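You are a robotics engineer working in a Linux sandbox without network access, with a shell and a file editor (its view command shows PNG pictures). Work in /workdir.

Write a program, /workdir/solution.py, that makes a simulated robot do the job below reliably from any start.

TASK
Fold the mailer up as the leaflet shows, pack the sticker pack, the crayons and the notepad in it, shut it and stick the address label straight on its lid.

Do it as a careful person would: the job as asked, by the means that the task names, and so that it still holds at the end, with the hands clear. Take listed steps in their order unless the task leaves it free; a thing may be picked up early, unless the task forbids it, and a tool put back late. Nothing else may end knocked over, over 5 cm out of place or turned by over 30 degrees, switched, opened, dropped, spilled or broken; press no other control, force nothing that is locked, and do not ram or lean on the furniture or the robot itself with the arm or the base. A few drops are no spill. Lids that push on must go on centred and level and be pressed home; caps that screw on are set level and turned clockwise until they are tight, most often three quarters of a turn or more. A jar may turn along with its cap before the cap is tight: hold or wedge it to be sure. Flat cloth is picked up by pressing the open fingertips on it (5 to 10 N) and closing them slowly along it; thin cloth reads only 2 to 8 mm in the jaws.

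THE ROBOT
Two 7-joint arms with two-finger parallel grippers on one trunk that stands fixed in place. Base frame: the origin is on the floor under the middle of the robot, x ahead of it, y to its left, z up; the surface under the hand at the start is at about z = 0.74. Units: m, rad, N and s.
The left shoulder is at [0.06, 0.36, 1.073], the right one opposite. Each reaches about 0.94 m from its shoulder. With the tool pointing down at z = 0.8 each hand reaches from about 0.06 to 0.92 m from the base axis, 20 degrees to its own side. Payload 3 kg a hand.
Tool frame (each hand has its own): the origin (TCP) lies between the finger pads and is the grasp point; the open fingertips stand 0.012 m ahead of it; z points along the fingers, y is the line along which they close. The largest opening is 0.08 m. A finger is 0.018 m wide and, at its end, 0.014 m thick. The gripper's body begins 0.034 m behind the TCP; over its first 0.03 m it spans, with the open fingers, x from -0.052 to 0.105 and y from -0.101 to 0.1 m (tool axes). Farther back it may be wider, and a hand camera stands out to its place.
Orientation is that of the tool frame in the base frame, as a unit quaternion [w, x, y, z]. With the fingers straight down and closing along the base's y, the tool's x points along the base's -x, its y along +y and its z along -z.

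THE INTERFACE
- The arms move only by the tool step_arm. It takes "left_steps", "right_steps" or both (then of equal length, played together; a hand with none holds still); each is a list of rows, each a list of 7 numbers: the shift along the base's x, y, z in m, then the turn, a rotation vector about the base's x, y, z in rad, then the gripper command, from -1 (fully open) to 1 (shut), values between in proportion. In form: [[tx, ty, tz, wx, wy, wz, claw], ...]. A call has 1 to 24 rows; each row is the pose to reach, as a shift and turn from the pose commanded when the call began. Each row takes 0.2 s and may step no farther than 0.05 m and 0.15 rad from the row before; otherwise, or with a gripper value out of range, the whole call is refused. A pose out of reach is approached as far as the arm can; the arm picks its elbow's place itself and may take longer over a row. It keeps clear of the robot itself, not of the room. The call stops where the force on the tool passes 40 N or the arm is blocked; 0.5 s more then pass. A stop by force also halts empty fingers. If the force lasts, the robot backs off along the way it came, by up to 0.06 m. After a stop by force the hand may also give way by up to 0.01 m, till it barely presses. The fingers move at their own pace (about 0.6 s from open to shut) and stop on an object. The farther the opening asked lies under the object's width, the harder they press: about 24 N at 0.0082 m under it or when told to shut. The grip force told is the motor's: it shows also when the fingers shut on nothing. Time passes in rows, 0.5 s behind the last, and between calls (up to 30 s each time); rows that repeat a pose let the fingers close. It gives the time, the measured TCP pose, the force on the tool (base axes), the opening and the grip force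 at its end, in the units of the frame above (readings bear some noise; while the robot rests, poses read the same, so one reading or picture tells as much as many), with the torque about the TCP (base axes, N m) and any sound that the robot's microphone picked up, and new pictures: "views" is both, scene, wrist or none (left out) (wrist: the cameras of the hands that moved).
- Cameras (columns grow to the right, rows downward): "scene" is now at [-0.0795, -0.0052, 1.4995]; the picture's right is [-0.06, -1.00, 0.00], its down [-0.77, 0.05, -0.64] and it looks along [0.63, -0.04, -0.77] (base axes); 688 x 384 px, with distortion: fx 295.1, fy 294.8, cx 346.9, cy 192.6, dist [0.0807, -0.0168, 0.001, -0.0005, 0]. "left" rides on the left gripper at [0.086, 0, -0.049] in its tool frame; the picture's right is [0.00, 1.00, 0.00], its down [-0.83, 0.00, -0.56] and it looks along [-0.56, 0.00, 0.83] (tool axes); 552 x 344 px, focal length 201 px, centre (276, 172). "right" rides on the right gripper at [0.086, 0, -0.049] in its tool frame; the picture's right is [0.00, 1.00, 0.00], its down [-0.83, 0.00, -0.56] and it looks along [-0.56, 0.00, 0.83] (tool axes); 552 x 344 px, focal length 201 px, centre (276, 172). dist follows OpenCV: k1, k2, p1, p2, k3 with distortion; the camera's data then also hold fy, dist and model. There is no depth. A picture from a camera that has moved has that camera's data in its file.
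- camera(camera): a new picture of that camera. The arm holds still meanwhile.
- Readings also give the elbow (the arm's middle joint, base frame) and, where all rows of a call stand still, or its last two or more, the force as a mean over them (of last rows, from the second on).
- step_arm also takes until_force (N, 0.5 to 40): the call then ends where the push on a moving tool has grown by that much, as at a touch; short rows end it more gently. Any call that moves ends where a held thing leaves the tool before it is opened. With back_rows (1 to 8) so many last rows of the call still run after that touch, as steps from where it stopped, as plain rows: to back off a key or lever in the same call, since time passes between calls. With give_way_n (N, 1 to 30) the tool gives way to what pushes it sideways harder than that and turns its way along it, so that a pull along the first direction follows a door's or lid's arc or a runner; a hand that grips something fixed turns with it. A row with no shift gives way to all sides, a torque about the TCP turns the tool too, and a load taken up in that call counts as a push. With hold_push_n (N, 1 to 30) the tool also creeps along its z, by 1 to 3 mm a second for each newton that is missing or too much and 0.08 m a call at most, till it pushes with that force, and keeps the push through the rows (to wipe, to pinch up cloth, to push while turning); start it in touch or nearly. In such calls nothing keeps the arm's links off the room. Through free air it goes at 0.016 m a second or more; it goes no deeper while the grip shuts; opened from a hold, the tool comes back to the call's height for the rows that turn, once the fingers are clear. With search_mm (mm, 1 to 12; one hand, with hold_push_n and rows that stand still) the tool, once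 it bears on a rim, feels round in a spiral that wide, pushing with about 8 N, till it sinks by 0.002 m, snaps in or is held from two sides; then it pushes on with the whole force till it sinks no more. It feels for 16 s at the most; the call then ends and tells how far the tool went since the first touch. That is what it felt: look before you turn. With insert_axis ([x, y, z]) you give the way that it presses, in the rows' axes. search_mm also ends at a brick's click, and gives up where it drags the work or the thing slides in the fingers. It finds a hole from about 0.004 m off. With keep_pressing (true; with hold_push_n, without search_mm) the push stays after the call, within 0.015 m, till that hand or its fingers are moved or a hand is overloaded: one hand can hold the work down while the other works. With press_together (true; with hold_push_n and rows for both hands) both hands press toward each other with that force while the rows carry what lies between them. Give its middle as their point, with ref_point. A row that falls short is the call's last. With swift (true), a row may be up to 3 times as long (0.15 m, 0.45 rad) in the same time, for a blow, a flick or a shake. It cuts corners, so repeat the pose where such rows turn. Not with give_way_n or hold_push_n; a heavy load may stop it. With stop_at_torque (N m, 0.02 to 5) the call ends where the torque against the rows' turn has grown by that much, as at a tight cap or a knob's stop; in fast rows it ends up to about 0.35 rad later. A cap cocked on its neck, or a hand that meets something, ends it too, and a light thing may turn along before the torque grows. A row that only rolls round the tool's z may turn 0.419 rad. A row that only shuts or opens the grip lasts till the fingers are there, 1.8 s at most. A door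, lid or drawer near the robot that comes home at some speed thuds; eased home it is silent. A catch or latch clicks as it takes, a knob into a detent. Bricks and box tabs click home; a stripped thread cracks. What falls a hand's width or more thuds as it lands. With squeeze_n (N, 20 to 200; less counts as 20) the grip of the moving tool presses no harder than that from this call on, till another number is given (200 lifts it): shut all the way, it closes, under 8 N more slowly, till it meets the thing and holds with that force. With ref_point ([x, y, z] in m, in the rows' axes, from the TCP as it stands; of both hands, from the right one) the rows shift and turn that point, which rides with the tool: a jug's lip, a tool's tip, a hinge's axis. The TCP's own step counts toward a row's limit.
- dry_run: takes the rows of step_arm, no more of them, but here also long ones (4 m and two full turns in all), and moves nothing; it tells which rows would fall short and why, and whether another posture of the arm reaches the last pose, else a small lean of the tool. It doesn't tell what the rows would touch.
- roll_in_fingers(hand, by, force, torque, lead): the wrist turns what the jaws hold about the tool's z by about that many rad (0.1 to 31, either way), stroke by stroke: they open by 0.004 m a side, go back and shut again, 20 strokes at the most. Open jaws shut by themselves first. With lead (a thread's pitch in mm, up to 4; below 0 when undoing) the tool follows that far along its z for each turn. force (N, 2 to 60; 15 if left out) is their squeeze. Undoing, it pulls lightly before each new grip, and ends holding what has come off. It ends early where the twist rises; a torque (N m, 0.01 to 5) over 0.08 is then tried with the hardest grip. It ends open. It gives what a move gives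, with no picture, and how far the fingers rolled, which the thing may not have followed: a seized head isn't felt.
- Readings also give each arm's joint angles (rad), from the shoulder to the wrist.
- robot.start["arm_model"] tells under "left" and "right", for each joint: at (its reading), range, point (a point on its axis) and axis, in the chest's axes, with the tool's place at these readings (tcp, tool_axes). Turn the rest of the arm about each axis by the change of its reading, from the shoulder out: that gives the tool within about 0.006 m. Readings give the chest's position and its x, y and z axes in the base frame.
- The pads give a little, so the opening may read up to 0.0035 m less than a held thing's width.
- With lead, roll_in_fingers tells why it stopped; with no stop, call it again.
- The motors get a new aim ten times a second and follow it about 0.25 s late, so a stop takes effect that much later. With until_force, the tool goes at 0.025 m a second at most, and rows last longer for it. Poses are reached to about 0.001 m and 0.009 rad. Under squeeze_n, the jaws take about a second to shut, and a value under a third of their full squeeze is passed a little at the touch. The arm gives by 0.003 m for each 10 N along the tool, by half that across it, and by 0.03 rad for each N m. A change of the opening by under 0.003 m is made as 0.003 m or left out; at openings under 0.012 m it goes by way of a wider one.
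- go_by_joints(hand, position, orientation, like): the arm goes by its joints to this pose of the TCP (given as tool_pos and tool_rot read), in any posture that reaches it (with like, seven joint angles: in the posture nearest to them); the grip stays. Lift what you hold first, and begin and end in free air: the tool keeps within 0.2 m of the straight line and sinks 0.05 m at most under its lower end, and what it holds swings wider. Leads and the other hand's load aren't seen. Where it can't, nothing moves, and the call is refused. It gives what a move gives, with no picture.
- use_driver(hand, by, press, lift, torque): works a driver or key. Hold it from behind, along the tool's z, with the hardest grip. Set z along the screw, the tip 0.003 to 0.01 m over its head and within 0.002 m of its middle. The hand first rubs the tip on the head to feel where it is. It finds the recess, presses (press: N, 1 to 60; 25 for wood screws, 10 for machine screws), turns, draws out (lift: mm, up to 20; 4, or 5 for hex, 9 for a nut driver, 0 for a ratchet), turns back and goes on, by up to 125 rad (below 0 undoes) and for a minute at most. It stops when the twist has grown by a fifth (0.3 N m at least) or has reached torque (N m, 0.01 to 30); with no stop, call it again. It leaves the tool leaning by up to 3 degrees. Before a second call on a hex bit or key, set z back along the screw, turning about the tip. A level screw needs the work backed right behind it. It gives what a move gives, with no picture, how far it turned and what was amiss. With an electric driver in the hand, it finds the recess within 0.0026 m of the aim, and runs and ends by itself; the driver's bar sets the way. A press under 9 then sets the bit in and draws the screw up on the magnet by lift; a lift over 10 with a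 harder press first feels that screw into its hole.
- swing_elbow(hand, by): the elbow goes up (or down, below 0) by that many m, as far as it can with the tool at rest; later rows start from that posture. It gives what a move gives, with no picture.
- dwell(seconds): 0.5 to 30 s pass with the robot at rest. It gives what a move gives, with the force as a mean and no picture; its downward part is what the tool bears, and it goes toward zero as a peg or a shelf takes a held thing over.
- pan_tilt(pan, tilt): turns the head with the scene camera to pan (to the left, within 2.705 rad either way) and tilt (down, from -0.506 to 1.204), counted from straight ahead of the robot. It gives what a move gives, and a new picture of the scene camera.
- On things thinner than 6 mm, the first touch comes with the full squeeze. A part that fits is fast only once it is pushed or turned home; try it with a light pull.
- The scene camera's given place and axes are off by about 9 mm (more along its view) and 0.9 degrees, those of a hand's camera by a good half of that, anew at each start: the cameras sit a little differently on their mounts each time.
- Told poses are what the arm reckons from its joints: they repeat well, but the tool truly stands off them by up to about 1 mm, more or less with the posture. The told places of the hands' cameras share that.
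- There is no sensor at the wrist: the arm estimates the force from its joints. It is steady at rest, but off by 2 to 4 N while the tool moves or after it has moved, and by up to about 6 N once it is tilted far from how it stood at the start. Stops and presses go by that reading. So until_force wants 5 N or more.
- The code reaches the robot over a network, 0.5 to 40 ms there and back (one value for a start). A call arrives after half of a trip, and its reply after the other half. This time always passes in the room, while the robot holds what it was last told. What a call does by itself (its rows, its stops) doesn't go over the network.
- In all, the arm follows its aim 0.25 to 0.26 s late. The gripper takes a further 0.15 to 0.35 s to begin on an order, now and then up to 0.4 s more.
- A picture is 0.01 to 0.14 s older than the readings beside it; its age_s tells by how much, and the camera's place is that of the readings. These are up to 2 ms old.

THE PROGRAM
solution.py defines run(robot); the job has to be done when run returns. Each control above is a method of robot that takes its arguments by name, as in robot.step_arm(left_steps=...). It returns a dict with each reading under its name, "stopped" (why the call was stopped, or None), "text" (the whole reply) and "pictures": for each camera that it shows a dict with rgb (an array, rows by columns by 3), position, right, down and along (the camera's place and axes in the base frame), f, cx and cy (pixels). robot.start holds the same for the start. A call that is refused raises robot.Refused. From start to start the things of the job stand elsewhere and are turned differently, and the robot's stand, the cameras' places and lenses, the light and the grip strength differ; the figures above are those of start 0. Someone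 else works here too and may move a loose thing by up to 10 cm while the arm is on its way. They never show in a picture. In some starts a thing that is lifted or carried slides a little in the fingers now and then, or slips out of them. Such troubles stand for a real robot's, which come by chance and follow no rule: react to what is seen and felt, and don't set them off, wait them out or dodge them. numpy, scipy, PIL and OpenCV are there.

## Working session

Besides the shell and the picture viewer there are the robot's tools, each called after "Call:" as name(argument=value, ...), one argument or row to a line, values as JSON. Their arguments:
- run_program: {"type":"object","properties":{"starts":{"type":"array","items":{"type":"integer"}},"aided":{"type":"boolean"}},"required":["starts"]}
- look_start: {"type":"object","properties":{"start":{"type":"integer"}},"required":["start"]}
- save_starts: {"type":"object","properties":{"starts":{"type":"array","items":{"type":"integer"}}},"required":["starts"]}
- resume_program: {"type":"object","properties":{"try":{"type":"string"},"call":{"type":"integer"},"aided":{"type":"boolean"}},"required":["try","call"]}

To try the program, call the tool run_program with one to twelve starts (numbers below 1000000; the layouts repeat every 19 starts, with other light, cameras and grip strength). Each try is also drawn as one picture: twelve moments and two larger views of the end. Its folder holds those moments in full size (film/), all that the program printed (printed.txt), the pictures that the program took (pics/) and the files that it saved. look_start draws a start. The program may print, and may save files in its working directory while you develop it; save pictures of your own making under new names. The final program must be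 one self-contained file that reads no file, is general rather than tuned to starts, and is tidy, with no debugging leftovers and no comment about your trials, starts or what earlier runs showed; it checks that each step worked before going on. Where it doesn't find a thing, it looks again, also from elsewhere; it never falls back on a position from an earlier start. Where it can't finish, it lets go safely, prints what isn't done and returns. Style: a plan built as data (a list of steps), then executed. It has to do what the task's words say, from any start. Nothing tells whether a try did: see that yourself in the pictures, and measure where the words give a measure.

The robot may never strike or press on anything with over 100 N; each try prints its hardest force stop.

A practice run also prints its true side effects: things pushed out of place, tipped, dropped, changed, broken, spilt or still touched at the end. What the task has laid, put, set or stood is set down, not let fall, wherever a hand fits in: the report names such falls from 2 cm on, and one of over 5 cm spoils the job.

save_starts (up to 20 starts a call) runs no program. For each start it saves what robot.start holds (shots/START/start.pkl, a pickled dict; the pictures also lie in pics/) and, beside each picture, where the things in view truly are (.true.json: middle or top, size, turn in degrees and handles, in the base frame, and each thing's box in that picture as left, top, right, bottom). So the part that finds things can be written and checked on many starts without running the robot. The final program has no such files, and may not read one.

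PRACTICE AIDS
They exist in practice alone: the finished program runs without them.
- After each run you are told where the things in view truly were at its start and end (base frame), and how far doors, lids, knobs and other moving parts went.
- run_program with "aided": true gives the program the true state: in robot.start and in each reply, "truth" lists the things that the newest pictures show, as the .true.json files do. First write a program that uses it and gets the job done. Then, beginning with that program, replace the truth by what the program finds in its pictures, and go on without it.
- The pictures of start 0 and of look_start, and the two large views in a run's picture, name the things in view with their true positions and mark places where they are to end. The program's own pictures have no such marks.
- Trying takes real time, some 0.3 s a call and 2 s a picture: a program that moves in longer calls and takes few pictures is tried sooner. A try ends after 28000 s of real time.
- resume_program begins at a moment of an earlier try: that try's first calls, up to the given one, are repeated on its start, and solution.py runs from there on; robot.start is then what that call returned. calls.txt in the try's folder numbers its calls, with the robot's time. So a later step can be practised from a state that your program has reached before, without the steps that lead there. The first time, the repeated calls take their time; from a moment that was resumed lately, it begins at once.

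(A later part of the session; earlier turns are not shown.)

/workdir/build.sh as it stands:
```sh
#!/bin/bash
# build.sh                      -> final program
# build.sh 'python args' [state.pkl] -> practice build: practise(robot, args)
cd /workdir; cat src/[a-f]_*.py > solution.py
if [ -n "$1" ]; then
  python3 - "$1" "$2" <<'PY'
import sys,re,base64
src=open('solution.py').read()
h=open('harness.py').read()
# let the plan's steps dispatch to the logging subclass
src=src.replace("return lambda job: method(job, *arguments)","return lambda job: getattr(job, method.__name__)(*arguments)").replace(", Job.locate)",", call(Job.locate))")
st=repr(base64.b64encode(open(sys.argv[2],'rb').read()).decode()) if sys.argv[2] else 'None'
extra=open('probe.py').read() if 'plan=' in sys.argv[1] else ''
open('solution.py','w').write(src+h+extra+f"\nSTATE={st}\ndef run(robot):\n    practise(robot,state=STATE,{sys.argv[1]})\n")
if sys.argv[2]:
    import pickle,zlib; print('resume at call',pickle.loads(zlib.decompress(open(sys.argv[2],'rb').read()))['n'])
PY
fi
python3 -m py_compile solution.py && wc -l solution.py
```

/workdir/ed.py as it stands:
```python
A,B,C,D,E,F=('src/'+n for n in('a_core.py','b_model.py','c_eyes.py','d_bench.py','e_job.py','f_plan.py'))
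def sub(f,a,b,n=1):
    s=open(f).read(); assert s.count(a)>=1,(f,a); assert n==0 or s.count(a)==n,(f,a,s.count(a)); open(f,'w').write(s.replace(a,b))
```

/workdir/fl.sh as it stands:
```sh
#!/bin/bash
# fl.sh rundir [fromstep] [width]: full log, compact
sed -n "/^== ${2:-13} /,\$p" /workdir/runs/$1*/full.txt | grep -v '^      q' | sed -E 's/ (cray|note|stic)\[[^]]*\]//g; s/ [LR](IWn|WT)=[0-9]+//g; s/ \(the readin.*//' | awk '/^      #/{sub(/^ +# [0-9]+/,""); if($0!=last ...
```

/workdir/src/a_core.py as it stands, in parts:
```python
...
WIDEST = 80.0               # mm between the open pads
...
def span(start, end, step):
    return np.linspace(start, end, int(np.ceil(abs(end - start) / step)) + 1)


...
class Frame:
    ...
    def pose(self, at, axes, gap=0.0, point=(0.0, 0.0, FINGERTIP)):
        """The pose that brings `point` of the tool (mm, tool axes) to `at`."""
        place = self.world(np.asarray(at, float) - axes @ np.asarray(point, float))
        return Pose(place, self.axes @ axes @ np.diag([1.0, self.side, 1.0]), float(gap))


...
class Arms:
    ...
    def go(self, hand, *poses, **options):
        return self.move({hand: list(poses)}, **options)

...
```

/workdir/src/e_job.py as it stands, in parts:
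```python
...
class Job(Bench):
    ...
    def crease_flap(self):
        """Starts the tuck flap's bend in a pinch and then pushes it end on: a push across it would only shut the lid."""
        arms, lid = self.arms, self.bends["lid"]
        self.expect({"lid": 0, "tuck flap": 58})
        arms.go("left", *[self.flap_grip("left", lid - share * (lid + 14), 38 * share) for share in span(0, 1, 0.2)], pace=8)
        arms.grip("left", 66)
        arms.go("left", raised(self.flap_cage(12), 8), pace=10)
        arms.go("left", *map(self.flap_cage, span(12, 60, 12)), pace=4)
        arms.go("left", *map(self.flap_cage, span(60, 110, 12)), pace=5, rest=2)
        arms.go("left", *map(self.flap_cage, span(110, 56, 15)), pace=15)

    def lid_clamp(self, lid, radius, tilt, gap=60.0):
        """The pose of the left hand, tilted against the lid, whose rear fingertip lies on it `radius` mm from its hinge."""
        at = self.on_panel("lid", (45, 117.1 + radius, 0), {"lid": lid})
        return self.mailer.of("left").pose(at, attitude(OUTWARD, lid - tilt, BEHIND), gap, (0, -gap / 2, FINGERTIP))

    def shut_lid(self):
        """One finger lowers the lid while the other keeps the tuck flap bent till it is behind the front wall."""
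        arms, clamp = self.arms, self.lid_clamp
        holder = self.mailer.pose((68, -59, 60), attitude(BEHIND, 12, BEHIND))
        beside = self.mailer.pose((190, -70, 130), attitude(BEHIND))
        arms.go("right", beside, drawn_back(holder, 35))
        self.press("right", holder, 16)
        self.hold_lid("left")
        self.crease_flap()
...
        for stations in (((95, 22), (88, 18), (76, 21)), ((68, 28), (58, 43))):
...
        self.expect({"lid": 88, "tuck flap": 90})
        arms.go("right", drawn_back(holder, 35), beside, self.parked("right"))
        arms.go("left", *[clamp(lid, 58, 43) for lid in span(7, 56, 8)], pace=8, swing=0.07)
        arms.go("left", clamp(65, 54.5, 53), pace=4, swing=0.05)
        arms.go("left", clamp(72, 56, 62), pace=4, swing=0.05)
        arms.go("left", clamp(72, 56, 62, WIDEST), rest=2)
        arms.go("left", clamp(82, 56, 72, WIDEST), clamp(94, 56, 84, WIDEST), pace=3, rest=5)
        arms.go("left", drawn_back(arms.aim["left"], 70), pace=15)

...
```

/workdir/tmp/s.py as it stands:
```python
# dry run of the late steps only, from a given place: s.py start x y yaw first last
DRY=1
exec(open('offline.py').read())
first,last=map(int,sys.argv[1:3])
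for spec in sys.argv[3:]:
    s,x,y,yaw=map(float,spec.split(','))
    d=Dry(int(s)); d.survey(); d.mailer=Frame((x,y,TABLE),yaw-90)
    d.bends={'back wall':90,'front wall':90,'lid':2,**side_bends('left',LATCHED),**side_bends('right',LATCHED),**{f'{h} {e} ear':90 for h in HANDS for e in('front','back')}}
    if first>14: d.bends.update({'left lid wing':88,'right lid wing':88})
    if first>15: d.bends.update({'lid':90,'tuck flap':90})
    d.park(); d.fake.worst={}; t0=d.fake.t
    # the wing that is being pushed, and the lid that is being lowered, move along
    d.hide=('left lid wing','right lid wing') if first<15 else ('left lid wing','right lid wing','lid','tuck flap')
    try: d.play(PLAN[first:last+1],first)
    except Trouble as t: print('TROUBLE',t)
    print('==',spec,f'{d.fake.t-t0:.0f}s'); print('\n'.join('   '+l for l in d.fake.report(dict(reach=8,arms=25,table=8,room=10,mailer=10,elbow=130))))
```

```bash
cd /workdir && cat > tmp/ed1.py <<'EOF'
exec(open('ed.py').read())
sub(E,'''        arms.go("left", clamp(7, 100, 32), pace=10)
        for stations in (((95, 22), (88, 18), (76, 21)), ((68, 28), (58, 43))):
            arms.go("left", *[clamp(7, *station) for station in stations], pace=5, swing=0.07)
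''','''        arms.go("left", clamp(8, 86, 55, WIDEST), pace=10, rest=1)
        for stations in (((80, 53, 76), (72, 47, 76)), ((62, 43, 76),), ((58, 43, 60),)):
            arms.go("left", *[clamp(8, *station) for station in stations], pace=3, swing=0.05, rest=2)
''')
sub(E,'span(7, 56, 8)','span(8, 56, 8)')
sub(E,'pose((68, -59, 60)','pose((78, -59, 60)')
EOF
python3 tmp/ed1.py && python3 tmp/s.py 15 15 0,0.475,0,0 5,0.43,0,0; ./build.sh "first=15,last=15,watch={'shut_lid':('scene',)},tries=1" runs/063_start0/state15.pkl
```

```text
== 0,0.475,0,0 51s
   15: arms 12 (slab/slab)
== 5,0.43,0,0 51s
   15: reach 8 (r j4), arms 13 (slab/slab)
resume at call 426
1576 solution.py
```

Call:
resume_program(
  try="runs/063_start0",
  call=426,
  aided=true,
)

```text
start 0: the program ran to its end; ended at 618 s after 43 calls; force stops 0; side effects: mailer front is still touched; mailer lid is still touched; mailer flap is still touched; picture: runs/064_start0/film.png
truly, at the start (base frame, m): mailer middle [0.471, -0.109, 0.741], turned -103.0 degrees; sticker pack middle [0.639, 0.254, 0.752], turned -17.0 degrees; mailer inside top [0.475, -0.11, 0.743], turned -103.0 degrees; crayons middle [0.662, 0.329, 0.753], turned -15.0 degrees; notepad middle [0.616, 0.176, 0.752], turned -18.0 degrees; address label middle [0.531, -0.439, 0.815], turned -89.0 degrees; order tray middle [0.64, 0.255, 0.745], turned -17.0 degrees; mailer left inner wall middle [0.516, 0.078, 0.741], turned to 0.0 degrees (shut 90.0, open 0.0); mailer right wall top middle [0.434, -0.264, 0.741], turned to 0.0 degrees (shut 90.0, open 0.0); mailer right outer wall middle [0.441, -0.233, 0.741], turned to -0.0 degrees (shut 90.0, open 0.0); mailer right back ear middle [0.527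, -0.247, 0.741], turned to 0.0 degrees (shut 90.0, open 0.0); mailer right inner wall middle [0.426, -0.295, 0.741], turned to 0.0 degrees (shut 90.0, open 0.0); mailer left wall top middle [0.508, 0.047, 0.741], turned to 0.0 degrees (shut 90.0, open 0.0); mailer right front ear middle [0.358, -0.206, 0.741], turned to -0.0 degrees (shut 90.0, open 0.0); mailer right lid wing middle [0.616, -0.255, 0.741], turned to 0.0 degrees (shut 90.0, open 0.0); label feeder middle [0.572, -0.438, 0.777], turned -89.0 degrees
truly, at the end (base frame, m): mailer middle [0.473, 0.002, 0.741], turned -88.0 degrees; sticker pack middle [0.478, -0.037, 0.751], turned 2.0 degrees; mailer inside top [0.477, 0.002, 0.743], turned -88.0 degrees; crayons middle [0.474, 0.041, 0.752], turned 2.0 degrees; notepad middle [0.477, -0.038, 0.768], turned 2.0 degrees; address label middle [0.531, -0.439, 0.815], turned -89.0 degrees; mailer tuck flap middle [0.5, 0.003, 0.902], turned to 114.3 degrees (shut 90.0, open 0.0); mailer left lid wing middle [0.502, 0.09, 0.856], turned to 89.9 degrees (shut 90.0, open 0.0); mailer lid middle [0.526, 0.004, 0.857], turned to 3.2 degrees (shut 90.0, open 0.0); mailer right front ear middle [0.444, -0.095, 0.769], turned to 89.5 degrees (shut 90.0, open 0.0); mailer right wall top middle [0.476, -0.094, 0.8], turned to 83.8 degrees (shut 90.0, open 0.0); mailer right inner wall middle [0.476, -0.09, 0.772], turned to 95.4 degrees (shut 90.0, open 0.0); mailer right outer wall middle [0.476, -0.097, 0.771], turned to 89.6 degrees (shut 90.0, open 0.0); mailer front wall middle [0.414, -0.001, 0.77], turned to 90.9 degrees (shut 90.0, open 0.0); mailer right lid wing middle [0.508, -0.085, 0.856], turned to 88.4 degrees (shut 90.0, open 0.0); mailer left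 wall top middle [0.469, 0.097, 0.8], turned to 82.3 degrees (shut 90.0, open 0.0)
truly, parts that move: mailer left inner wall turns from 90 (shut) to 0 (open) degrees: 0 at the start, 0 to 97 on the way, 97 at the end; mailer right wall top turns from 90 (shut) to 0 (open) degrees: 0 at the start, 0 to 83.8 on the way, 83.8 at the end; mailer right outer wall turns from 90 (shut) to 0 (open) degrees: -0 at the start, -0 to 89.6 on the way, 89.6 at the end; mailer right back ear turns from 90 (shut) to 0 (open) degrees: 0 at the start, 0 to 0 on the way, 0 at the end; mailer right inner wall turns from 90 (shut) to 0 (open) degrees: 0 at the start, 0 to 95.5 on the way, 95.4 at the end; mailer left wall top turns from 90 (shut) to 0 (open) degrees: 0 at the start, 0 to 82.3 on the way, 82.3 at the end; mailer right front ear turns from 90 (shut) to 0 (open) degrees: -0 at the start, -0 to 89.5 on the way, 89.5 at the end; mailer right lid wing turns from 90 (shut) to 0 (open) degrees: 0 at the start, -1.2 to 167.7 on the way, 88.4 at the end
shut the lid: a move was stopped: stopped in row 6 (left hand): the held thing left the tool; the commanded pose is now the measured one
```

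```bash
cd /workdir; ./fl.sh 064 15 200 | tail -22
```

```text
431 t=582 press:934 l -330,-44,200 F -0,-1,-2 o79.7 | r 78,-59,65 F 3,1,0 o0.0 g18  
433 t=584 press:935 l -331,-45,200 F 0,-1,-2 o79.7 | r 78,-59,60 F 5,-2,13 o0.0 g18    ## M[-0,0,1 y0.1 t0] L=10 RLW=88
435 t=586 approach:804 l -185,-15,258 F -2,-1,0 o64.8 | r 78,-58,60 F 4,-3,13 o0.0 g19  
436 t=587 approach:804 l -40,15,245 F -2,-0,-0 o49.6 | r 78,-58,60 F 4,-2,13 o0.0 g19  
440 t=588 hold_lid:1247 l -40,26,196 F -1,-1,0 o49.6 | r 78,-58,60 F 5,-2,14 o0.0 g19    ## M[-0,0,1 y0.1 t0] LLW=90 L=10 RLW=88
442 t=590 hold_lid:1248 l -40,26,197 F -2,-2,-0 o2.8 g25 | r 78,-58,60 F 4,-2,12 o0.0 g19    ## M[-0,0,1 y0.1 t0] LLW=90 L=13 RLW=88
444 t=591 hold_lid:1250 l -40,27,197 F -3,-4,5 o2.8 g23 | r 78,-58,60 F 4,-1,12 o0.0 g19    ## M[-0,0,1 y0.1 t0] LLW=90 L=12 RLW=88
446 t=593 crease_flap:1280 l -39,75,197 F -0,-2,4 o2.8 g24 | r 78,-58,60 F 4,-1,12 o0.0 g19    ## M[-0,1,1 y-0.9 t0] LLW=90 L=-7 RLW=88 TF=33
448 t=596 crease_flap:1281 l -40,74,197 F -0,-0,1 o65.7 | r 78,-58,60 F 3,-1,12 o0.0 g18    ## M[-0,1,1 y-0.9 t0] LLW=90 RLW=88 TF=11
450 t=597 crease_flap:1282 l -43,96,184 F -0,-2,2 o65.7 | r 77,-58,60 F 3,-1,12 o0.0 g19    ## M[-0,1,1 y-0.9 t0] LLW=90 L=-3 RLW=88 TF=11
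452 t=599 crease_flap:1282 l -46,108,177 F 1,-1,-1 o65.7 | r 77,-58,60 F 4,-0,12 o0.0 g19    ## M[-0,1,1 y-0.9 t0] LLW=90 L=-8 RLW=88 TF=10
454 t=602 crease_flap:1283 l -46,80,162 F -2,-2,7 o65.7 | r 77,-58,60 F 3,-0,11 o0.0 g19    ## M[-0,1,1 y-0.9 t0] LLW=90 L=-7 RLW=88 TF=54
456 t=606 crease_flap:1284 l -45,75,127 F -3,-1,3 o65.7 | r 77,-58,60 F 3,-1,12 o0.0 g20    ## M[-0,1,1 y-0.9 t0] LLW=90 L=-6 RLW=88 TF=108
458 t=608 crease_flap:1285 l -45,81,161 F -0,-1,-1 o65.7 | r 77,-58,60 F 3,-1,12 o0.0 g19    ## M[-0,1,1 y-0.9 t0] LLW=90 L=-6 RLW=88 TF=55
460 t=610 shut_lid:1301 l -45,51,167 F -1,0,-1 o73.8 | r 77,-58,60 F 3,-1,12 o0.0 g19    ## M[-0,1,1 y-0.9 t0] LLW=90 RLW=88 TF=52
462 t=612 shut_lid:1301 l -45,21,173 F 2,0,-2 o80.0 | r 77,-58,60 F 3,-1,12 o0.0 g19    ## M[-0,1,2 y-0.9 t0] LLW=90 L=8 RLW=88 TF=52
464 t=614 shut_lid:1303 l -45,22,157 F -0,-2,3 o77.2 g4 | r 77,-58,60 F 3,-1,12 o0.0 g19    ## M[-0,1,1 y-0.9 t0] bw~91 LLW=90 L=5 RLW=88 TF=70
466 t=616 shut_lid:1303 l -45,21,144 F 0,0,1 o77.2 g4 | r 77,-58,60 F 3,-1,11 o0.0 g18    ## M[-0,1,1 y-0.9 t0] bw~91 LLW=90 L=5 RLW=88 TF=86
468 t=618 shut_lid:1303 l -46,27,135 F -1,-2,2 o59.8 | r 78,-58,60 F 2,1,1 o0.0 g18 stopped in row 6 (left hand): the held thing left the tool; the commanded pose is now the    ## M[-2,-2,1 y1.1 t0] L
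  TROUBLE a move was stopped: stopped in row 6 (left hand): the held thing left the tool; the commanded pose is now the measured one
END call 469 t=618 ['shut the lid']
```

```bash
cd /workdir && cat > tmp/ed1.py <<'EOF'
exec(open('ed.py').read())
sub(E,'''        for stations in (((80, 53, 76), (72, 47, 76)), ((62, 43, 76),), ((58, 43, 60),)):
            arms.go("left", *[clamp(8, *station) for station in stations], pace=3, swing=0.05, rest=2)
''','''        arms.go("left", clamp(8, 80, 53, 76), clamp(8, 72, 47, 76), clamp(8, 62, 43, 76), pace=3, swing=0.05)
        if not arms.go("left", clamp(8, 58, 43, 61), pace=3, rest=2, may_stop=True):    # yielding card can pass for a lost load
            arms.go("left", clamp(8, 58, 43, 61), pace=3)
''')
sub(E,'def lid_clamp(self, lid, radius, tilt, gap=60.0)','def lid_clamp(self, lid, radius, tilt, gap=61.0)')
sub(E,'clamp(8, 58, 43, 61)','clamp(8, 58, 43)',2)
sub(E,'clamp(65, 54.5, 53)','clamp(65, 54, 53)')
sub(E,'clamp(72, 56, 62), pace','clamp(72, 55, 62), pace')
sub(E,'''        arms.go("left", *map(self.flap_cage, span(12, 60, 12)), pace=4)
        arms.go("left", *map(self.flap_cage, span(60, 110, 12)), pace=5, rest=2)
''','''        arms.go("left", *map(self.flap_cage, span(12, 110, 12)), pace=5, rest=2)
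''')
EOF
python3 tmp/ed1.py && ./build.sh "first=15,last=15,watch={'shut_lid':('scene',)},tries=1" runs/063_start0/state15.pkl
```

```text
resume at call 426
1576 solution.py
```

Call:
resume_program(
  try="runs/063_start0",
  call=426,
  aided=true,
)

```text
start 0: the program ran to its end; ended at 635 s after 65 calls; force stops 0; side effects: none; picture: runs/065_start0/film.png
truly, at the start (base frame, m): mailer middle [0.471, -0.109, 0.741], turned -103.0 degrees; sticker pack middle [0.639, 0.254, 0.752], turned -17.0 degrees; mailer inside top [0.475, -0.11, 0.743], turned -103.0 degrees; crayons middle [0.662, 0.329, 0.753], turned -15.0 degrees; notepad middle [0.616, 0.176, 0.752], turned -18.0 degrees; address label middle [0.531, -0.439, 0.815], turned -89.0 degrees; order tray middle [0.64, 0.255, 0.745], turned -17.0 degrees; mailer left inner wall middle [0.516, 0.078, 0.741], turned to 0.0 degrees (shut 90.0, open 0.0); mailer right wall top middle [0.434, -0.264, 0.741], turned to 0.0 degrees (shut 90.0, open 0.0); mailer right outer wall middle [0.441, -0.233, 0.741], turned to -0.0 degrees (shut 90.0, open 0.0); mailer right back ear middle [0.527, -0.247, 0.741], turned to 0.0 degrees (shut 90.0, open 0.0); mailer right inner wall middle [0.426, -0.295, 0.741], turned to 0.0 degrees (shut 90.0, open 0.0); mailer left wall top middle [0.508, 0.047, 0.741], turned to 0.0 degrees (shut 90.0, open 0.0); mailer right front ear middle [0.358, -0.206, 0.741], turned to -0.0 degrees (shut 90.0, open 0.0); mailer right lid wing middle [0.616, -0.255, 0.741], turned to 0.0 degrees (shut 90.0, open 0.0); label feeder middle [0.572, -0.438, 0.777], turned -89.0 degrees
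truly, at the end (base frame, m): address label middle [0.531, -0.439, 0.815], turned -89.0 degrees; label feeder middle [0.572, -0.438, 0.777], turned -89.0 degrees; mailer left wall top middle [0.468, 0.097, 0.8], turned to 82.2 degrees (shut 90.0, open 0.0); mailer right wall top middle [0.476, -0.093, 0.8], turned to 83.9 degrees (shut 90.0, open 0.0); mailer left outer wall middle [0.467, 0.1, 0.771], turned to 89.6 degrees (shut 90.0, open 0.0); mailer right outer wall middle [0.476, -0.096, 0.771], turned to 89.5 degrees (shut 90.0, open 0.0); mailer left inner wall middle [0.468, 0.093, 0.772], turned to 97.0 degrees (shut 90.0, open 0.0); mailer right inner wall middle [0.476, -0.089, 0.772], turned to 95.4 degrees (shut 90.0, open 0.0); order tray middle [0.64, 0.255, 0.745], turned -17.0 degrees; mailer lid middle [0.472, 0.002, 0.797], turned to 91.1 degrees (shut 90.0, open 0.0); mailer front wall middle [0.412, -0.001, 0.77], turned to 89.2 degrees (shut 90.0, open 0.0)
truly, parts that move: mailer left inner wall turns from 90 (shut) to 0 (open) degrees: 0 at the start, 0 to 97 on the way, 97 at the end; mailer right wall top turns from 90 (shut) to 0 (open) degrees: 0 at the start, 0 to 83.9 on the way, 83.9 at the end; mailer right outer wall turns from 90 (shut) to 0 (open) degrees: -0 at the start, -0 to 89.6 on the way, 89.5 at the end; mailer right back ear turns from 90 (shut) to 0 (open) degrees: 0 at the start, 0 to 0 on the way, 0 at the end; mailer right inner wall turns from 90 (shut) to 0 (open) degrees: 0 at the start, 0 to 95.5 on the way, 95.4 at the end; mailer left wall top turns from 90 (shut) to 0 (open) degrees: 0 at the start, 0 to 82.3 on the way, 82.2 at the end; mailer right front ear turns from 90 (shut) to 0 (open) degrees: -0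 at the start, -0 to -0 on the way, -0 at the end; mailer right lid wing turns from 90 (shut) to 0 (open) degrees: 0 at the start, 0 to 89 on the way, 89 at the end
```

```bash
cd /workdir; ./fl.sh 065 15 200 | tail -22
```

```text
454 t=604 crease_flap:1283 l -44,73,127 F -1,-2,4 o65.7 | r 77,-58,60 F 4,-0,12 o0.0 g19    ## M[-0,1,1 y-0.9 t0] LLW=90 L=-6 RLW=88 TF=107
456 t=606 crease_flap:1284 l -45,80,162 F -1,-3,0 o65.7 | r 77,-58,60 F 4,-1,13 o0.0 g19    ## M[-0,1,1 y-0.9 t0] LLW=90 L=-6 RLW=88 TF=53
458 t=608 shut_lid:1300 l -45,50,167 F -0,-2,-0 o73.8 | r 77,-58,60 F 3,-1,13 o0.0 g19    ## M[-0,1,1 y-0.9 t0] LLW=90 RLW=88 TF=50
460 t=610 shut_lid:1300 l -45,21,174 F 1,-1,-2 o79.7 | r 77,-58,60 F 3,-1,12 o0.0 g19    ## M[-0,1,2 y-0.9 t0] LLW=90 L=7 RLW=88 TF=50
462 t=612 shut_lid:1301 l -45,21,144 F 0,-0,4 o77.2 g3 | r 77,-58,60 F 3,-2,14 o0.0 g19    ## M[-0,1,1 y0.1 t0] bw~92 LLW=90 L=4 RLW=88 TF=85
464 t=615 shut_lid:1302 l -46,27,135 F -1,-4,0 o60.8 | r 77,-59,60 F 2,1,2 o0.0 g18 stopped in row 6 (left hand): the held thing left the tool; the commanded pose is now the    ## M[-2,-3,1 y1.1 t0] L
466 t=615 shut_lid:1303 l -46,28,135 F -1,-3,1 o61.1 | r 77,-59,60 F 2,0,2 o0.0 g18    ## M[-2,-3,1 y1.1 t0] LLW=90 L=3 RLW=88 TF=114
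468 t=617 shut_lid:1305 l -45,28,135 F 1,-1,-1 o61.1 | r 260,-62,164 F 1,1,-1 o40.0    ## M[-2,-2,1 y1.1 t0] LLW=90 L=4 RLW=88 TF=114
470 t=618 shut_lid:1305 l -45,28,135 F 0,-2,-0 o61.1 | r 330,-55,200 F 2,0,-1 o80.0    ## M[-2,-2,1 y1.1 t0] LLW=90 L=4 RLW=88 TF=113
472 t=620 shut_lid:1306 l -45,0,116 F 2,-0,4 o61.1 | r 329,-55,200 F 2,0,-0 o80.0    ## M[-2,-3,1 y1.1 t0] LLW=90 L=25 RLW=88 TF=116
474 t=622 shut_lid:1306 l -45,-17,88 F -0,0,7 o61.7 g3 | r 329,-55,200 F 2,0,-0 o80.0    ## M[-2,-1,1 y1.1 t0] LLW=90 L=50 RLW=88 TF=115
476 t=623 shut_lid:1307 l -44,-20,79 F -2,-1,7 o61.4 | r 329,-55,200 F 2,1,-0 o80.0    ## M[-2,-1,1 y1.1 t0] LLW=90 L=60 RLW=88 TF=114
478 t=624 shut_lid:1308 l -44,-23,75 F -0,-0,7 o62.0 g3 | r 329,-55,200 F 2,1,-1 o80.0    ## M[-2,-1,1 y1.1 t0] LLW=90 L=66 RLW=88 TF=110
480 t=625 shut_lid:1309 l -45,-32,72 F -3,3,5 o80.0 | r 329,-55,200 F 1,0,-1 o80.0    ## M[-2,-3,1 y1.1 t0] LLW=90 L=66 RLW=88 TF=103
482 t=628 shut_lid:1310 l -45,-36,51 F -3,-0,2 o80.0 | r 329,-55,200 F 1,0,-0 o80.0    ## M[-2,-3,1 y1.1 t0] LLW=90 L=91 RLW=89 TF=88
484 t=630 shut_lid:1311 l -45,-48,118 F -0,-1,2 o80.0 | r 329,-55,200 F 1,0,-1 o80.0  
486 t=632 retire:723 l -188,-45,160 F 1,-2,1 o80.0 | r 329,-55,200 F 2,1,-0 o80.0  
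487 t=634 retire:723 l -331,-44,201 F -2,-1,-1 o80.0 | r 329,-55,200 F 1,-0,-0 o80.0  
488 t=635 go_by_joints retire:725 l -330,-45,200 F -1,1,0 o80.0 | r 329,-55,200 F 2,-1,-0 o80.0  
  #491 t=635 at 0.472,0.002,3 [0.95] L:106 BW:88 || M[-0,0,1 y-0.6 t0] bw~91 LLW=90 L=91 RLW=89
END call 491 t=635 []
```

```bash
cd /workdir && ls && wc -l src/*.py && cat src/a_core.py src/b_model.py
```

```text
__pycache__
build.sh
crop.py
dev.py
ed.py
edge_probe.py
fl.sh
harness.py
lg.sh
model.py
offline.py
pics
rr.sh
runs
shots
show.py
solution.py
src
start0
tmp
tools_montage.py
viz.py
vt.py
  254 src/a_core.py
   92 src/b_model.py
  299 src/c_eyes.py
  290 src/d_bench.py
  432 src/e_job.py
   84 src/f_plan.py
 1451 total
"""Fold a mailer from its flat blank, pack it, shut it and label it."""
from collections import namedtuple
from functools import partial

import cv2
import numpy as np
from scipy.ndimage import distance_transform_edt, map_coordinates
from scipy.optimize import least_squares
from scipy.spatial.transform import Rotation

HANDS = ("left", "right")
OTHER = {"left": "right", "right": "left"}
SIDE = {"left": -1, "right": 1}
UP = np.array([0.0, 0.0, 1.0])
TABLE = 0.74                # m above the floor
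FINGERTIP = 12.0            # mm ahead of the TCP
PALM = -34.0                # mm ahead of the TCP
WIDEST = 80.0               # mm between the open pads
GIVE = 0.3                  # mm that an arm yields for each newton
TOUCH = 1.7                 # mm a row at which fingers come down on something hard
TWIST_FROM = {"left": -250.0, "right": -110.0}   # where each wrist's full turn begins, degrees
ELBOW_ROOM = {"left": 0.44, "right": 0.5}        # m that an elbow may stand out to its side
ELBOW_SWING = 15.0          # degrees that an elbow may swing in toward the other arm

Pose = namedtuple("Pose", "place axes gap")


class Trouble(Exception):
    """A step did not come out as it should."""


# ---------------------------------------------------------------- geometry

def turn(axis, degrees):
    return cv2.Rodrigues(np.asarray(axis, float) / np.linalg.norm(axis) * np.radians(degrees))[0]


def heading(degrees):
    return np.array([np.cos(np.radians(degrees)), np.sin(np.radians(degrees)), 0.0])


def span(start, end, step):
    return np.linspace(start, end, int(np.ceil(abs(end - start) / step)) + 1)


def wrap(degrees, period=360.0):
    return (degrees + period / 2) % period - period / 2


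def angle_between(axes_a, axes_b):
    return np.linalg.norm(Rotation.from_matrix(axes_b @ axes_a.T).as_rotvec())


def attitude(camera, lean=0.0, toward=0.0):
    """Tool axes: fingers down, camera to the given side, then the hand leant over by `lean`."""
    return turn(heading(toward + 90), lean) @ turn(UP, camera) @ np.diag([1.0, -1.0, -1.0])


def tilt_and_twist(hand, axes):
    """Splits tool axes into a lean and a twist that lies in this wrist's range."""
    normal = np.cross(-UP, axes[:, 2])
    size = np.linalg.norm(normal)
    tilt = normal / size * np.arctan2(size, -axes[2, 2]) if size > 1e-9 else np.zeros(3)
    camera = Rotation.from_rotvec(-tilt).apply(axes[:, 0])
    twist = np.degrees(np.arctan2(camera[1], camera[0])) - 180
    return tilt, (twist - TWIST_FROM[hand]) % 360 + TWIST_FROM[hand]


def between(hand, start, end, share):
    """The pose that share of the way from start to end, never through the wrist's dead angle."""
    (tilt_a, twist_a), (tilt_b, twist_b) = (tilt_and_twist(hand, p.axes) for p in (start, end))
    tilt = Rotation.from_rotvec(tilt_a + (tilt_b - tilt_a) * share).as_matrix()
    return Pose(start.place + (end.place - start.place) * share,
                tilt @ attitude(180 + twist_a + (twist_b - twist_a) * share),
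                start.gap + (end.gap - start.gap) * share)


class Frame:
    """Millimetre coordinates on the table. With side -1, X is mirrored: one recipe serves both hands."""

    def __init__(self, origin, yaw, side=1):
        self.origin, self.yaw, self.side = np.array(origin, float), float(yaw), side
        self.axes = turn(UP, yaw) @ np.diag([side, 1.0, 1.0])

    def of(self, hand):
        """The same frame with X running out to that hand's side."""
        return Frame(self.origin, self.yaw, SIDE[hand])

    def moved(self, dx, dy, degrees=0.0):
        """The frame shifted by so many mm along the base's x and y, and turned."""
        return Frame(self.origin + (dx / 1000, dy / 1000, 0), self.yaw + degrees, self.side)

    def world(self, point):
        return self.origin + np.asarray(point, float) @ self.axes.T / 1000

    def local(self, point):
        return (np.asarray(point, float) - self.origin) @ self.axes * 1000

    def pose(self, at, axes, gap=0.0, point=(0.0, 0.0, FINGERTIP)):
        """The pose that brings `point` of the tool (mm, tool axes) to `at`."""
        place = self.world(np.asarray(at, float) - axes @ np.asarray(point, float))
        return Pose(place, self.axes @ axes @ np.diag([1.0, self.side, 1.0]), float(gap))


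def shifted(pose, millimetres):
    return pose._replace(place=pose.place + np.asarray(millimetres) / 1000)


def raised(pose, millimetres):
    return shifted(pose, UP * millimetres)


def drawn_back(pose, millimetres):
    return shifted(pose, -pose.axes[:, 2] * millimetres)


def opened(pose, gap):
    return pose._replace(gap=float(gap))


def leading_corner(axes, direction, gap=0.0):
    """The point of the fingertips (tool axes) that lies farthest in a direction."""
    along = np.asarray(direction, float) @ axes
    soft = np.clip(along[:2] / 0.25, -1, 1)
    return np.array([9.0 * soft[0], (14.0 + gap / 2) * soft[1], FINGERTIP])


# ---------------------------------------------------------------- arms

class Chain:
    """An arm's joints, for watching its posture."""

    def __init__(self, hand, model, chest):
        self.side = SIDE[hand]
        self.at, self.range, self.axes = (np.array(model[key]) for key in ("at", "range", "axis"))
        self.points = np.array([*model["point"], model["tcp"]]) + chest
        self.tool = Rotation.from_matrix(np.transpose(model["tool_axes"])).as_matrix()

    def links(self, joints):
        """A point on each joint's axis and the TCP, the joints' axes, and the tool's axes."""
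        points, axes, tool = self.points.copy(), self.axes.copy(), self.tool
        for k, change in enumerate(joints - self.at):
            rotation = turn(axes[k], np.degrees(change))
            points[k:], axes[k:] = (points[k:] - points[k]) @ rotation.T + points[k], axes[k:] @ rotation.T
            tool = rotation @ tool
        return points, axes, tool

    def swing(self, joints):
        """How many degrees the elbow stands outward of its highest place."""
        shoulder, elbow, wrist = self.links(joints)[0][[1, 3, 5]]
        outward = np.cross(wrist - shoulder, UP)
        upward = np.cross(outward, wrist - shoulder) / np.linalg.norm(wrist - shoulder)
        return np.degrees(np.arctan2(self.side * (elbow - shoulder) @ outward, (elbow - shoulder) @ upward))


class Arms:
    """Moves the hands through lists of poses and keeps the latest readings."""

    def __init__(self, robot):
        self.robot, self.reply = robot, robot.start
        self.aim = {hand: self.measured(hand) for hand in HANDS}
        self.clicks = 0
        self.chains = {hand: Chain(hand, robot.start["arm_model"][hand], robot.start["chest position"])
                       for hand in HANDS}

    def measured(self, hand):
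        axes = Rotation.from_quat(np.roll(self.reply[hand + "_tool_rot"], -1)).as_matrix()
        return Pose(np.array(self.reply[hand + "_tool_pos"]), axes, min(self.opening(hand), WIDEST))

    def opening(self, hand):
        return max(0.0, 1000 * self.reply[hand + "_opening"])

    def force(self, hand):
        return np.array(self.reply[hand + "_wrist_force"])

    def tip(self, hand):
        pose = self.measured(hand)
        return pose.place + pose.axes[:, 2] * FINGERTIP / 1000

    def wound_up(self, hand):
        """Whether the upper arm or the forearm is rolled far from its rest."""
        return np.abs(np.array(self.reply[hand + "_joint angles"])[[2, 4]]).max() > 0.35

    def take_measured(self, hand):
        self.aim[hand] = opened(self.measured(hand), self.aim[hand].gap)

    def _rows(self, routes, pace, swing):
        rows = {hand: [self.aim[hand]] for hand in routes}
        for leg in range(max(map(len, routes.values()))):
            ends = {hand: (rows[hand][-1], route[min(leg, len(route) - 1)]) for hand, route in routes.items()}
            count = 1
            for hand, (start, end) in ends.items():
                samples = [between(hand, start, end, share).axes for share in np.linspace(0, 1, 9)]
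                angle = 8 * max(angle_between(a, b) for a, b in zip(samples, samples[1:]))
                length = 1000 * np.linalg.norm(end.place - start.place)
                count = max(count, int(np.ceil(max(length / pace, angle / swing) - 1e-6)))
            for hand, (start, end) in ends.items():
                rows[hand] += [between(hand, start, end, (k + 1) / count) for k in range(count)]
        return {hand: poses[1:] for hand, poses in rows.items()}

    def move(self, routes, pace=40.0, swing=0.13, rest=0, may_stop=False, **options):
        """Plays each hand's list of poses, at most `pace` mm a row. Tells whether it ran to the end."""
        rows = self._rows(routes, pace, swing)
        rows = {hand: poses + poses[-1:] * rest for hand, poses in rows.items()}
        while any(rows.values()):
            count = min(self._rows_in_call(hand, poses) for hand, poses in rows.items())
            part = {hand: poses[:count] for hand, poses in rows.items()}
            rows = {hand: poses[count:] for hand, poses in rows.items()}
            steps = {hand + "_steps": [self._step(hand, pose) for pose in poses] for hand, poses in part.items()}
            self.reply = self.robot.step_arm(**steps, **options)
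            self.clicks += self.reply["text"].partition("heard:")[2].partition("\n")[0].count("click")
            self.aim.update({hand: poses[-1] for hand, poses in part.items()})
            short = any(np.linalg.norm(self.measured(hand).place - self.aim[hand].place) > 0.02 for hand in part)
            if self.reply["stopped"] or short:
                for hand in HANDS:
                    self.take_measured(hand)
                if may_stop:
                    return False
                raise Trouble("a move was stopped: " + (self.reply["stopped"] or "it fell short"))
            for hand in part:
                strayed = self.chains[hand].swing(np.array(self.reply[hand + "_joint angles"])) < -ELBOW_SWING
                if strayed or abs(self.reply[hand + "_elbow"][1]) > ELBOW_ROOM[hand]:
                    self.reply = self.robot.swing_elbow(hand=hand, by=0.1)
        return True

    def _rows_in_call(self, hand, poses):
        """An elbow wanders as the hand turns, so a call ends once the hand has turned some way."""
        turned = [angle_between(self.aim[hand].axes, pose.axes) for pose in poses[:24]]
        return next((k for k, angle in enumerate(turned) if angle > max(0.45, turned[0])), len(turned))

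    def _step(self, hand, pose):
        aim = self.aim[hand]
        rotation = Rotation.from_matrix(pose.axes @ aim.axes.T).as_rotvec()
        return [float(v) for v in (*(pose.place - aim.place), *rotation, np.clip(1 - 2 * pose.gap / WIDEST, -1, 1))]

    def go(self, hand, *poses, **options):
        return self.move({hand: list(poses)}, **options)

    def grip(self, hand, gap, **options):
        """Opens or shuts the fingers where they stand and gives the opening that they reach."""
        self.go(hand, opened(self.aim[hand], gap), rest=2, **options)
        return self.opening(hand)

    def take_posture(self, hand, joints, pose=None):
        """Goes by the joints to a pose, by default the present one, in the posture nearest to `joints`."""
        aim = self.aim[hand] = opened(pose or self.aim[hand], self.aim[hand].gap)
        orientation = np.roll(Rotation.from_matrix(aim.axes).as_quat(), 1)
        self.reply = self.robot.go_by_joints(hand=hand, position=aim.place.tolist(),
                                             orientation=orientation.tolist(), like=list(joints))

    def wait(self, seconds):
        while seconds > 0:
            self.reply = self.robot.dwell(seconds=float(np.clip(seconds, 0.5, 30)))
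            seconds -= 30


# ---------------------------------------------------------------- the blank

CARD = 3.0
SPRUNG, LATCHED = (56, 48, 62), (90, 84, 96)     # a rolled side's three bends without and with its tabs in
Rim = namedtuple("Rim", "numbers points outward")


class Panel:
    """A convex piece of the blank. It hangs on its parent by a crease through `pivot` and points `outward`."""

    def __init__(self, parent, pivot, outward, outline):
        self.parent, self.pivot, self.outward = parent, np.array(pivot, float), outward
        self.outline = cv2.convexHull(np.float32(outline))[:, 0].astype(float)
        self.sides = np.roll(self.outline, -1, axis=0) - self.outline
        normals = self.sides[:, ::-1] * (1, -1) / np.linalg.norm(self.sides, axis=1, keepdims=True)
        self.bounds = normals, (normals * self.outline).sum(1)


def _flap(parent, pivot, outward, half_outline):
    """A flap that is symmetric about its middle; the outline is given as (along the crease, outward)."""
    across, out = heading(outward - 90)[:2], heading(outward)[:2]
    return Panel(parent, pivot, outward, [pivot + s * a * across + b * out for a, b in half_outline for s in (1, -1)])


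def _blank():
    """The panels in the blank's frame: X to the right, Y toward the lid, origin in the middle of the base."""
    panels = {
        "base": _flap(None, (0, 59.0), -90, [(98.3, 0), (98.3, 118)]),
        "front wall": _flap("base", (0, -59.0), -90, [(94.8, 0), (94.8, 58)]),
        "back wall": _flap("base", (0, 59.0), 90, [(94.8, 0), (94.8, 58.1)]),
        "lid": _flap("back wall", (0, 117.1), 90, [(88, 0), (88, 114.6)]),
        "tuck flap": _flap("lid", (0, 231.7), 90, [(83, 0), (83, 33), (77.5, 43.5), (70, 49), (61, 51.3)]),
    }
    ear = np.array([(94.8, 61.7), (146, 61.7), (150, 66), (150, 99), (125.5, 112.7), (94.8, 115)])
    wing = np.array([(87, 117.5), (94, 119), (105.5, 126), (117.5, 137.5), (128.5, 153), (136, 167.5), (136, 207.5), (87, 225)])
    for hand, s in SIDE.items():
        out = 90 - 90 * s
        panels.update({
            hand + " front ear": Panel("front wall", (94.8 * s, -88), out, ear * (s, -1)),
            hand + " back ear": Panel("back wall", (94.8 * s, 88), out, ear * (s, 1)),
            hand + " lid wing": Panel("lid", (87.0 * s, 170), out, wing * (s, 1)),
            hand + " outer wall": _flap("base", (98.3 * s, 0), out, [(60, 0), (60, 58.1)]),
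            hand + " wall top": _flap(hand + " outer wall", (156.4 * s, 0), out, [(56, 0), (56, 6.7)]),
            hand + " inner wall": _flap(hand + " wall top", (163.1 * s, 0), out, [(56, 0), (53.2, 55.6)]),
        })
    return panels


def _rim():
    """Points every few mm along the sides of all panels."""
    rows = [(number, corner + side * (k + 0.5) / count, normal)
            for number, panel in enumerate(PANELS.values())
            for corner, side, normal in zip(panel.outline, panel.sides, panel.bounds[0])
            for count in [int(np.linalg.norm(side) / 7)] for k in range(count)]
    return Rim(*map(np.array, zip(*rows)))


PANELS = _blank()
RIM = _rim()
SPOTS = RIM.numbers[::4], np.column_stack([RIM.points - 5 * RIM.outward, np.full(len(RIM.points), CARD / 2)])[::4]


def lineage(name):
    """A panel and all those that it hangs on."""
    return [name] + lineage(PANELS[name].parent) if name else []


def side_bends(hand, state):
    return {f"{hand} {name}": angle for name, angle in zip(("outer wall", "wall top", "inner wall"), state)}


def possible_bends(name):
    """The ways in which a crease may stand; the three creases of a side go together."""
    if "outer wall" in name:
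        return [side_bends(name.split()[0], state) for state in ((0, 0, 0), (20, 0, 0), (40, 0, 0), SPRUNG, LATCHED)]
    return [{name: float(angle)} for angle in span(0, 36 if name == "base" else 102, 6)]


def fold(angles):
    """For each panel the rotation and shift that take its flat coordinates to the folded ones.

    The base's own angle is how far the mailer has rocked back over its rear crease.
    """
    placed = {}
    for name, panel in PANELS.items():
        pivot = np.array([*panel.pivot, CARD / 2])
        own = turn(heading(panel.outward - 90), angles.get(name, 0.0))
        axes, shift = placed.get(panel.parent, (np.eye(3), np.zeros(3)))
        placed[name] = (axes @ own, shift + axes @ (pivot - own @ pivot))
    return placed
```

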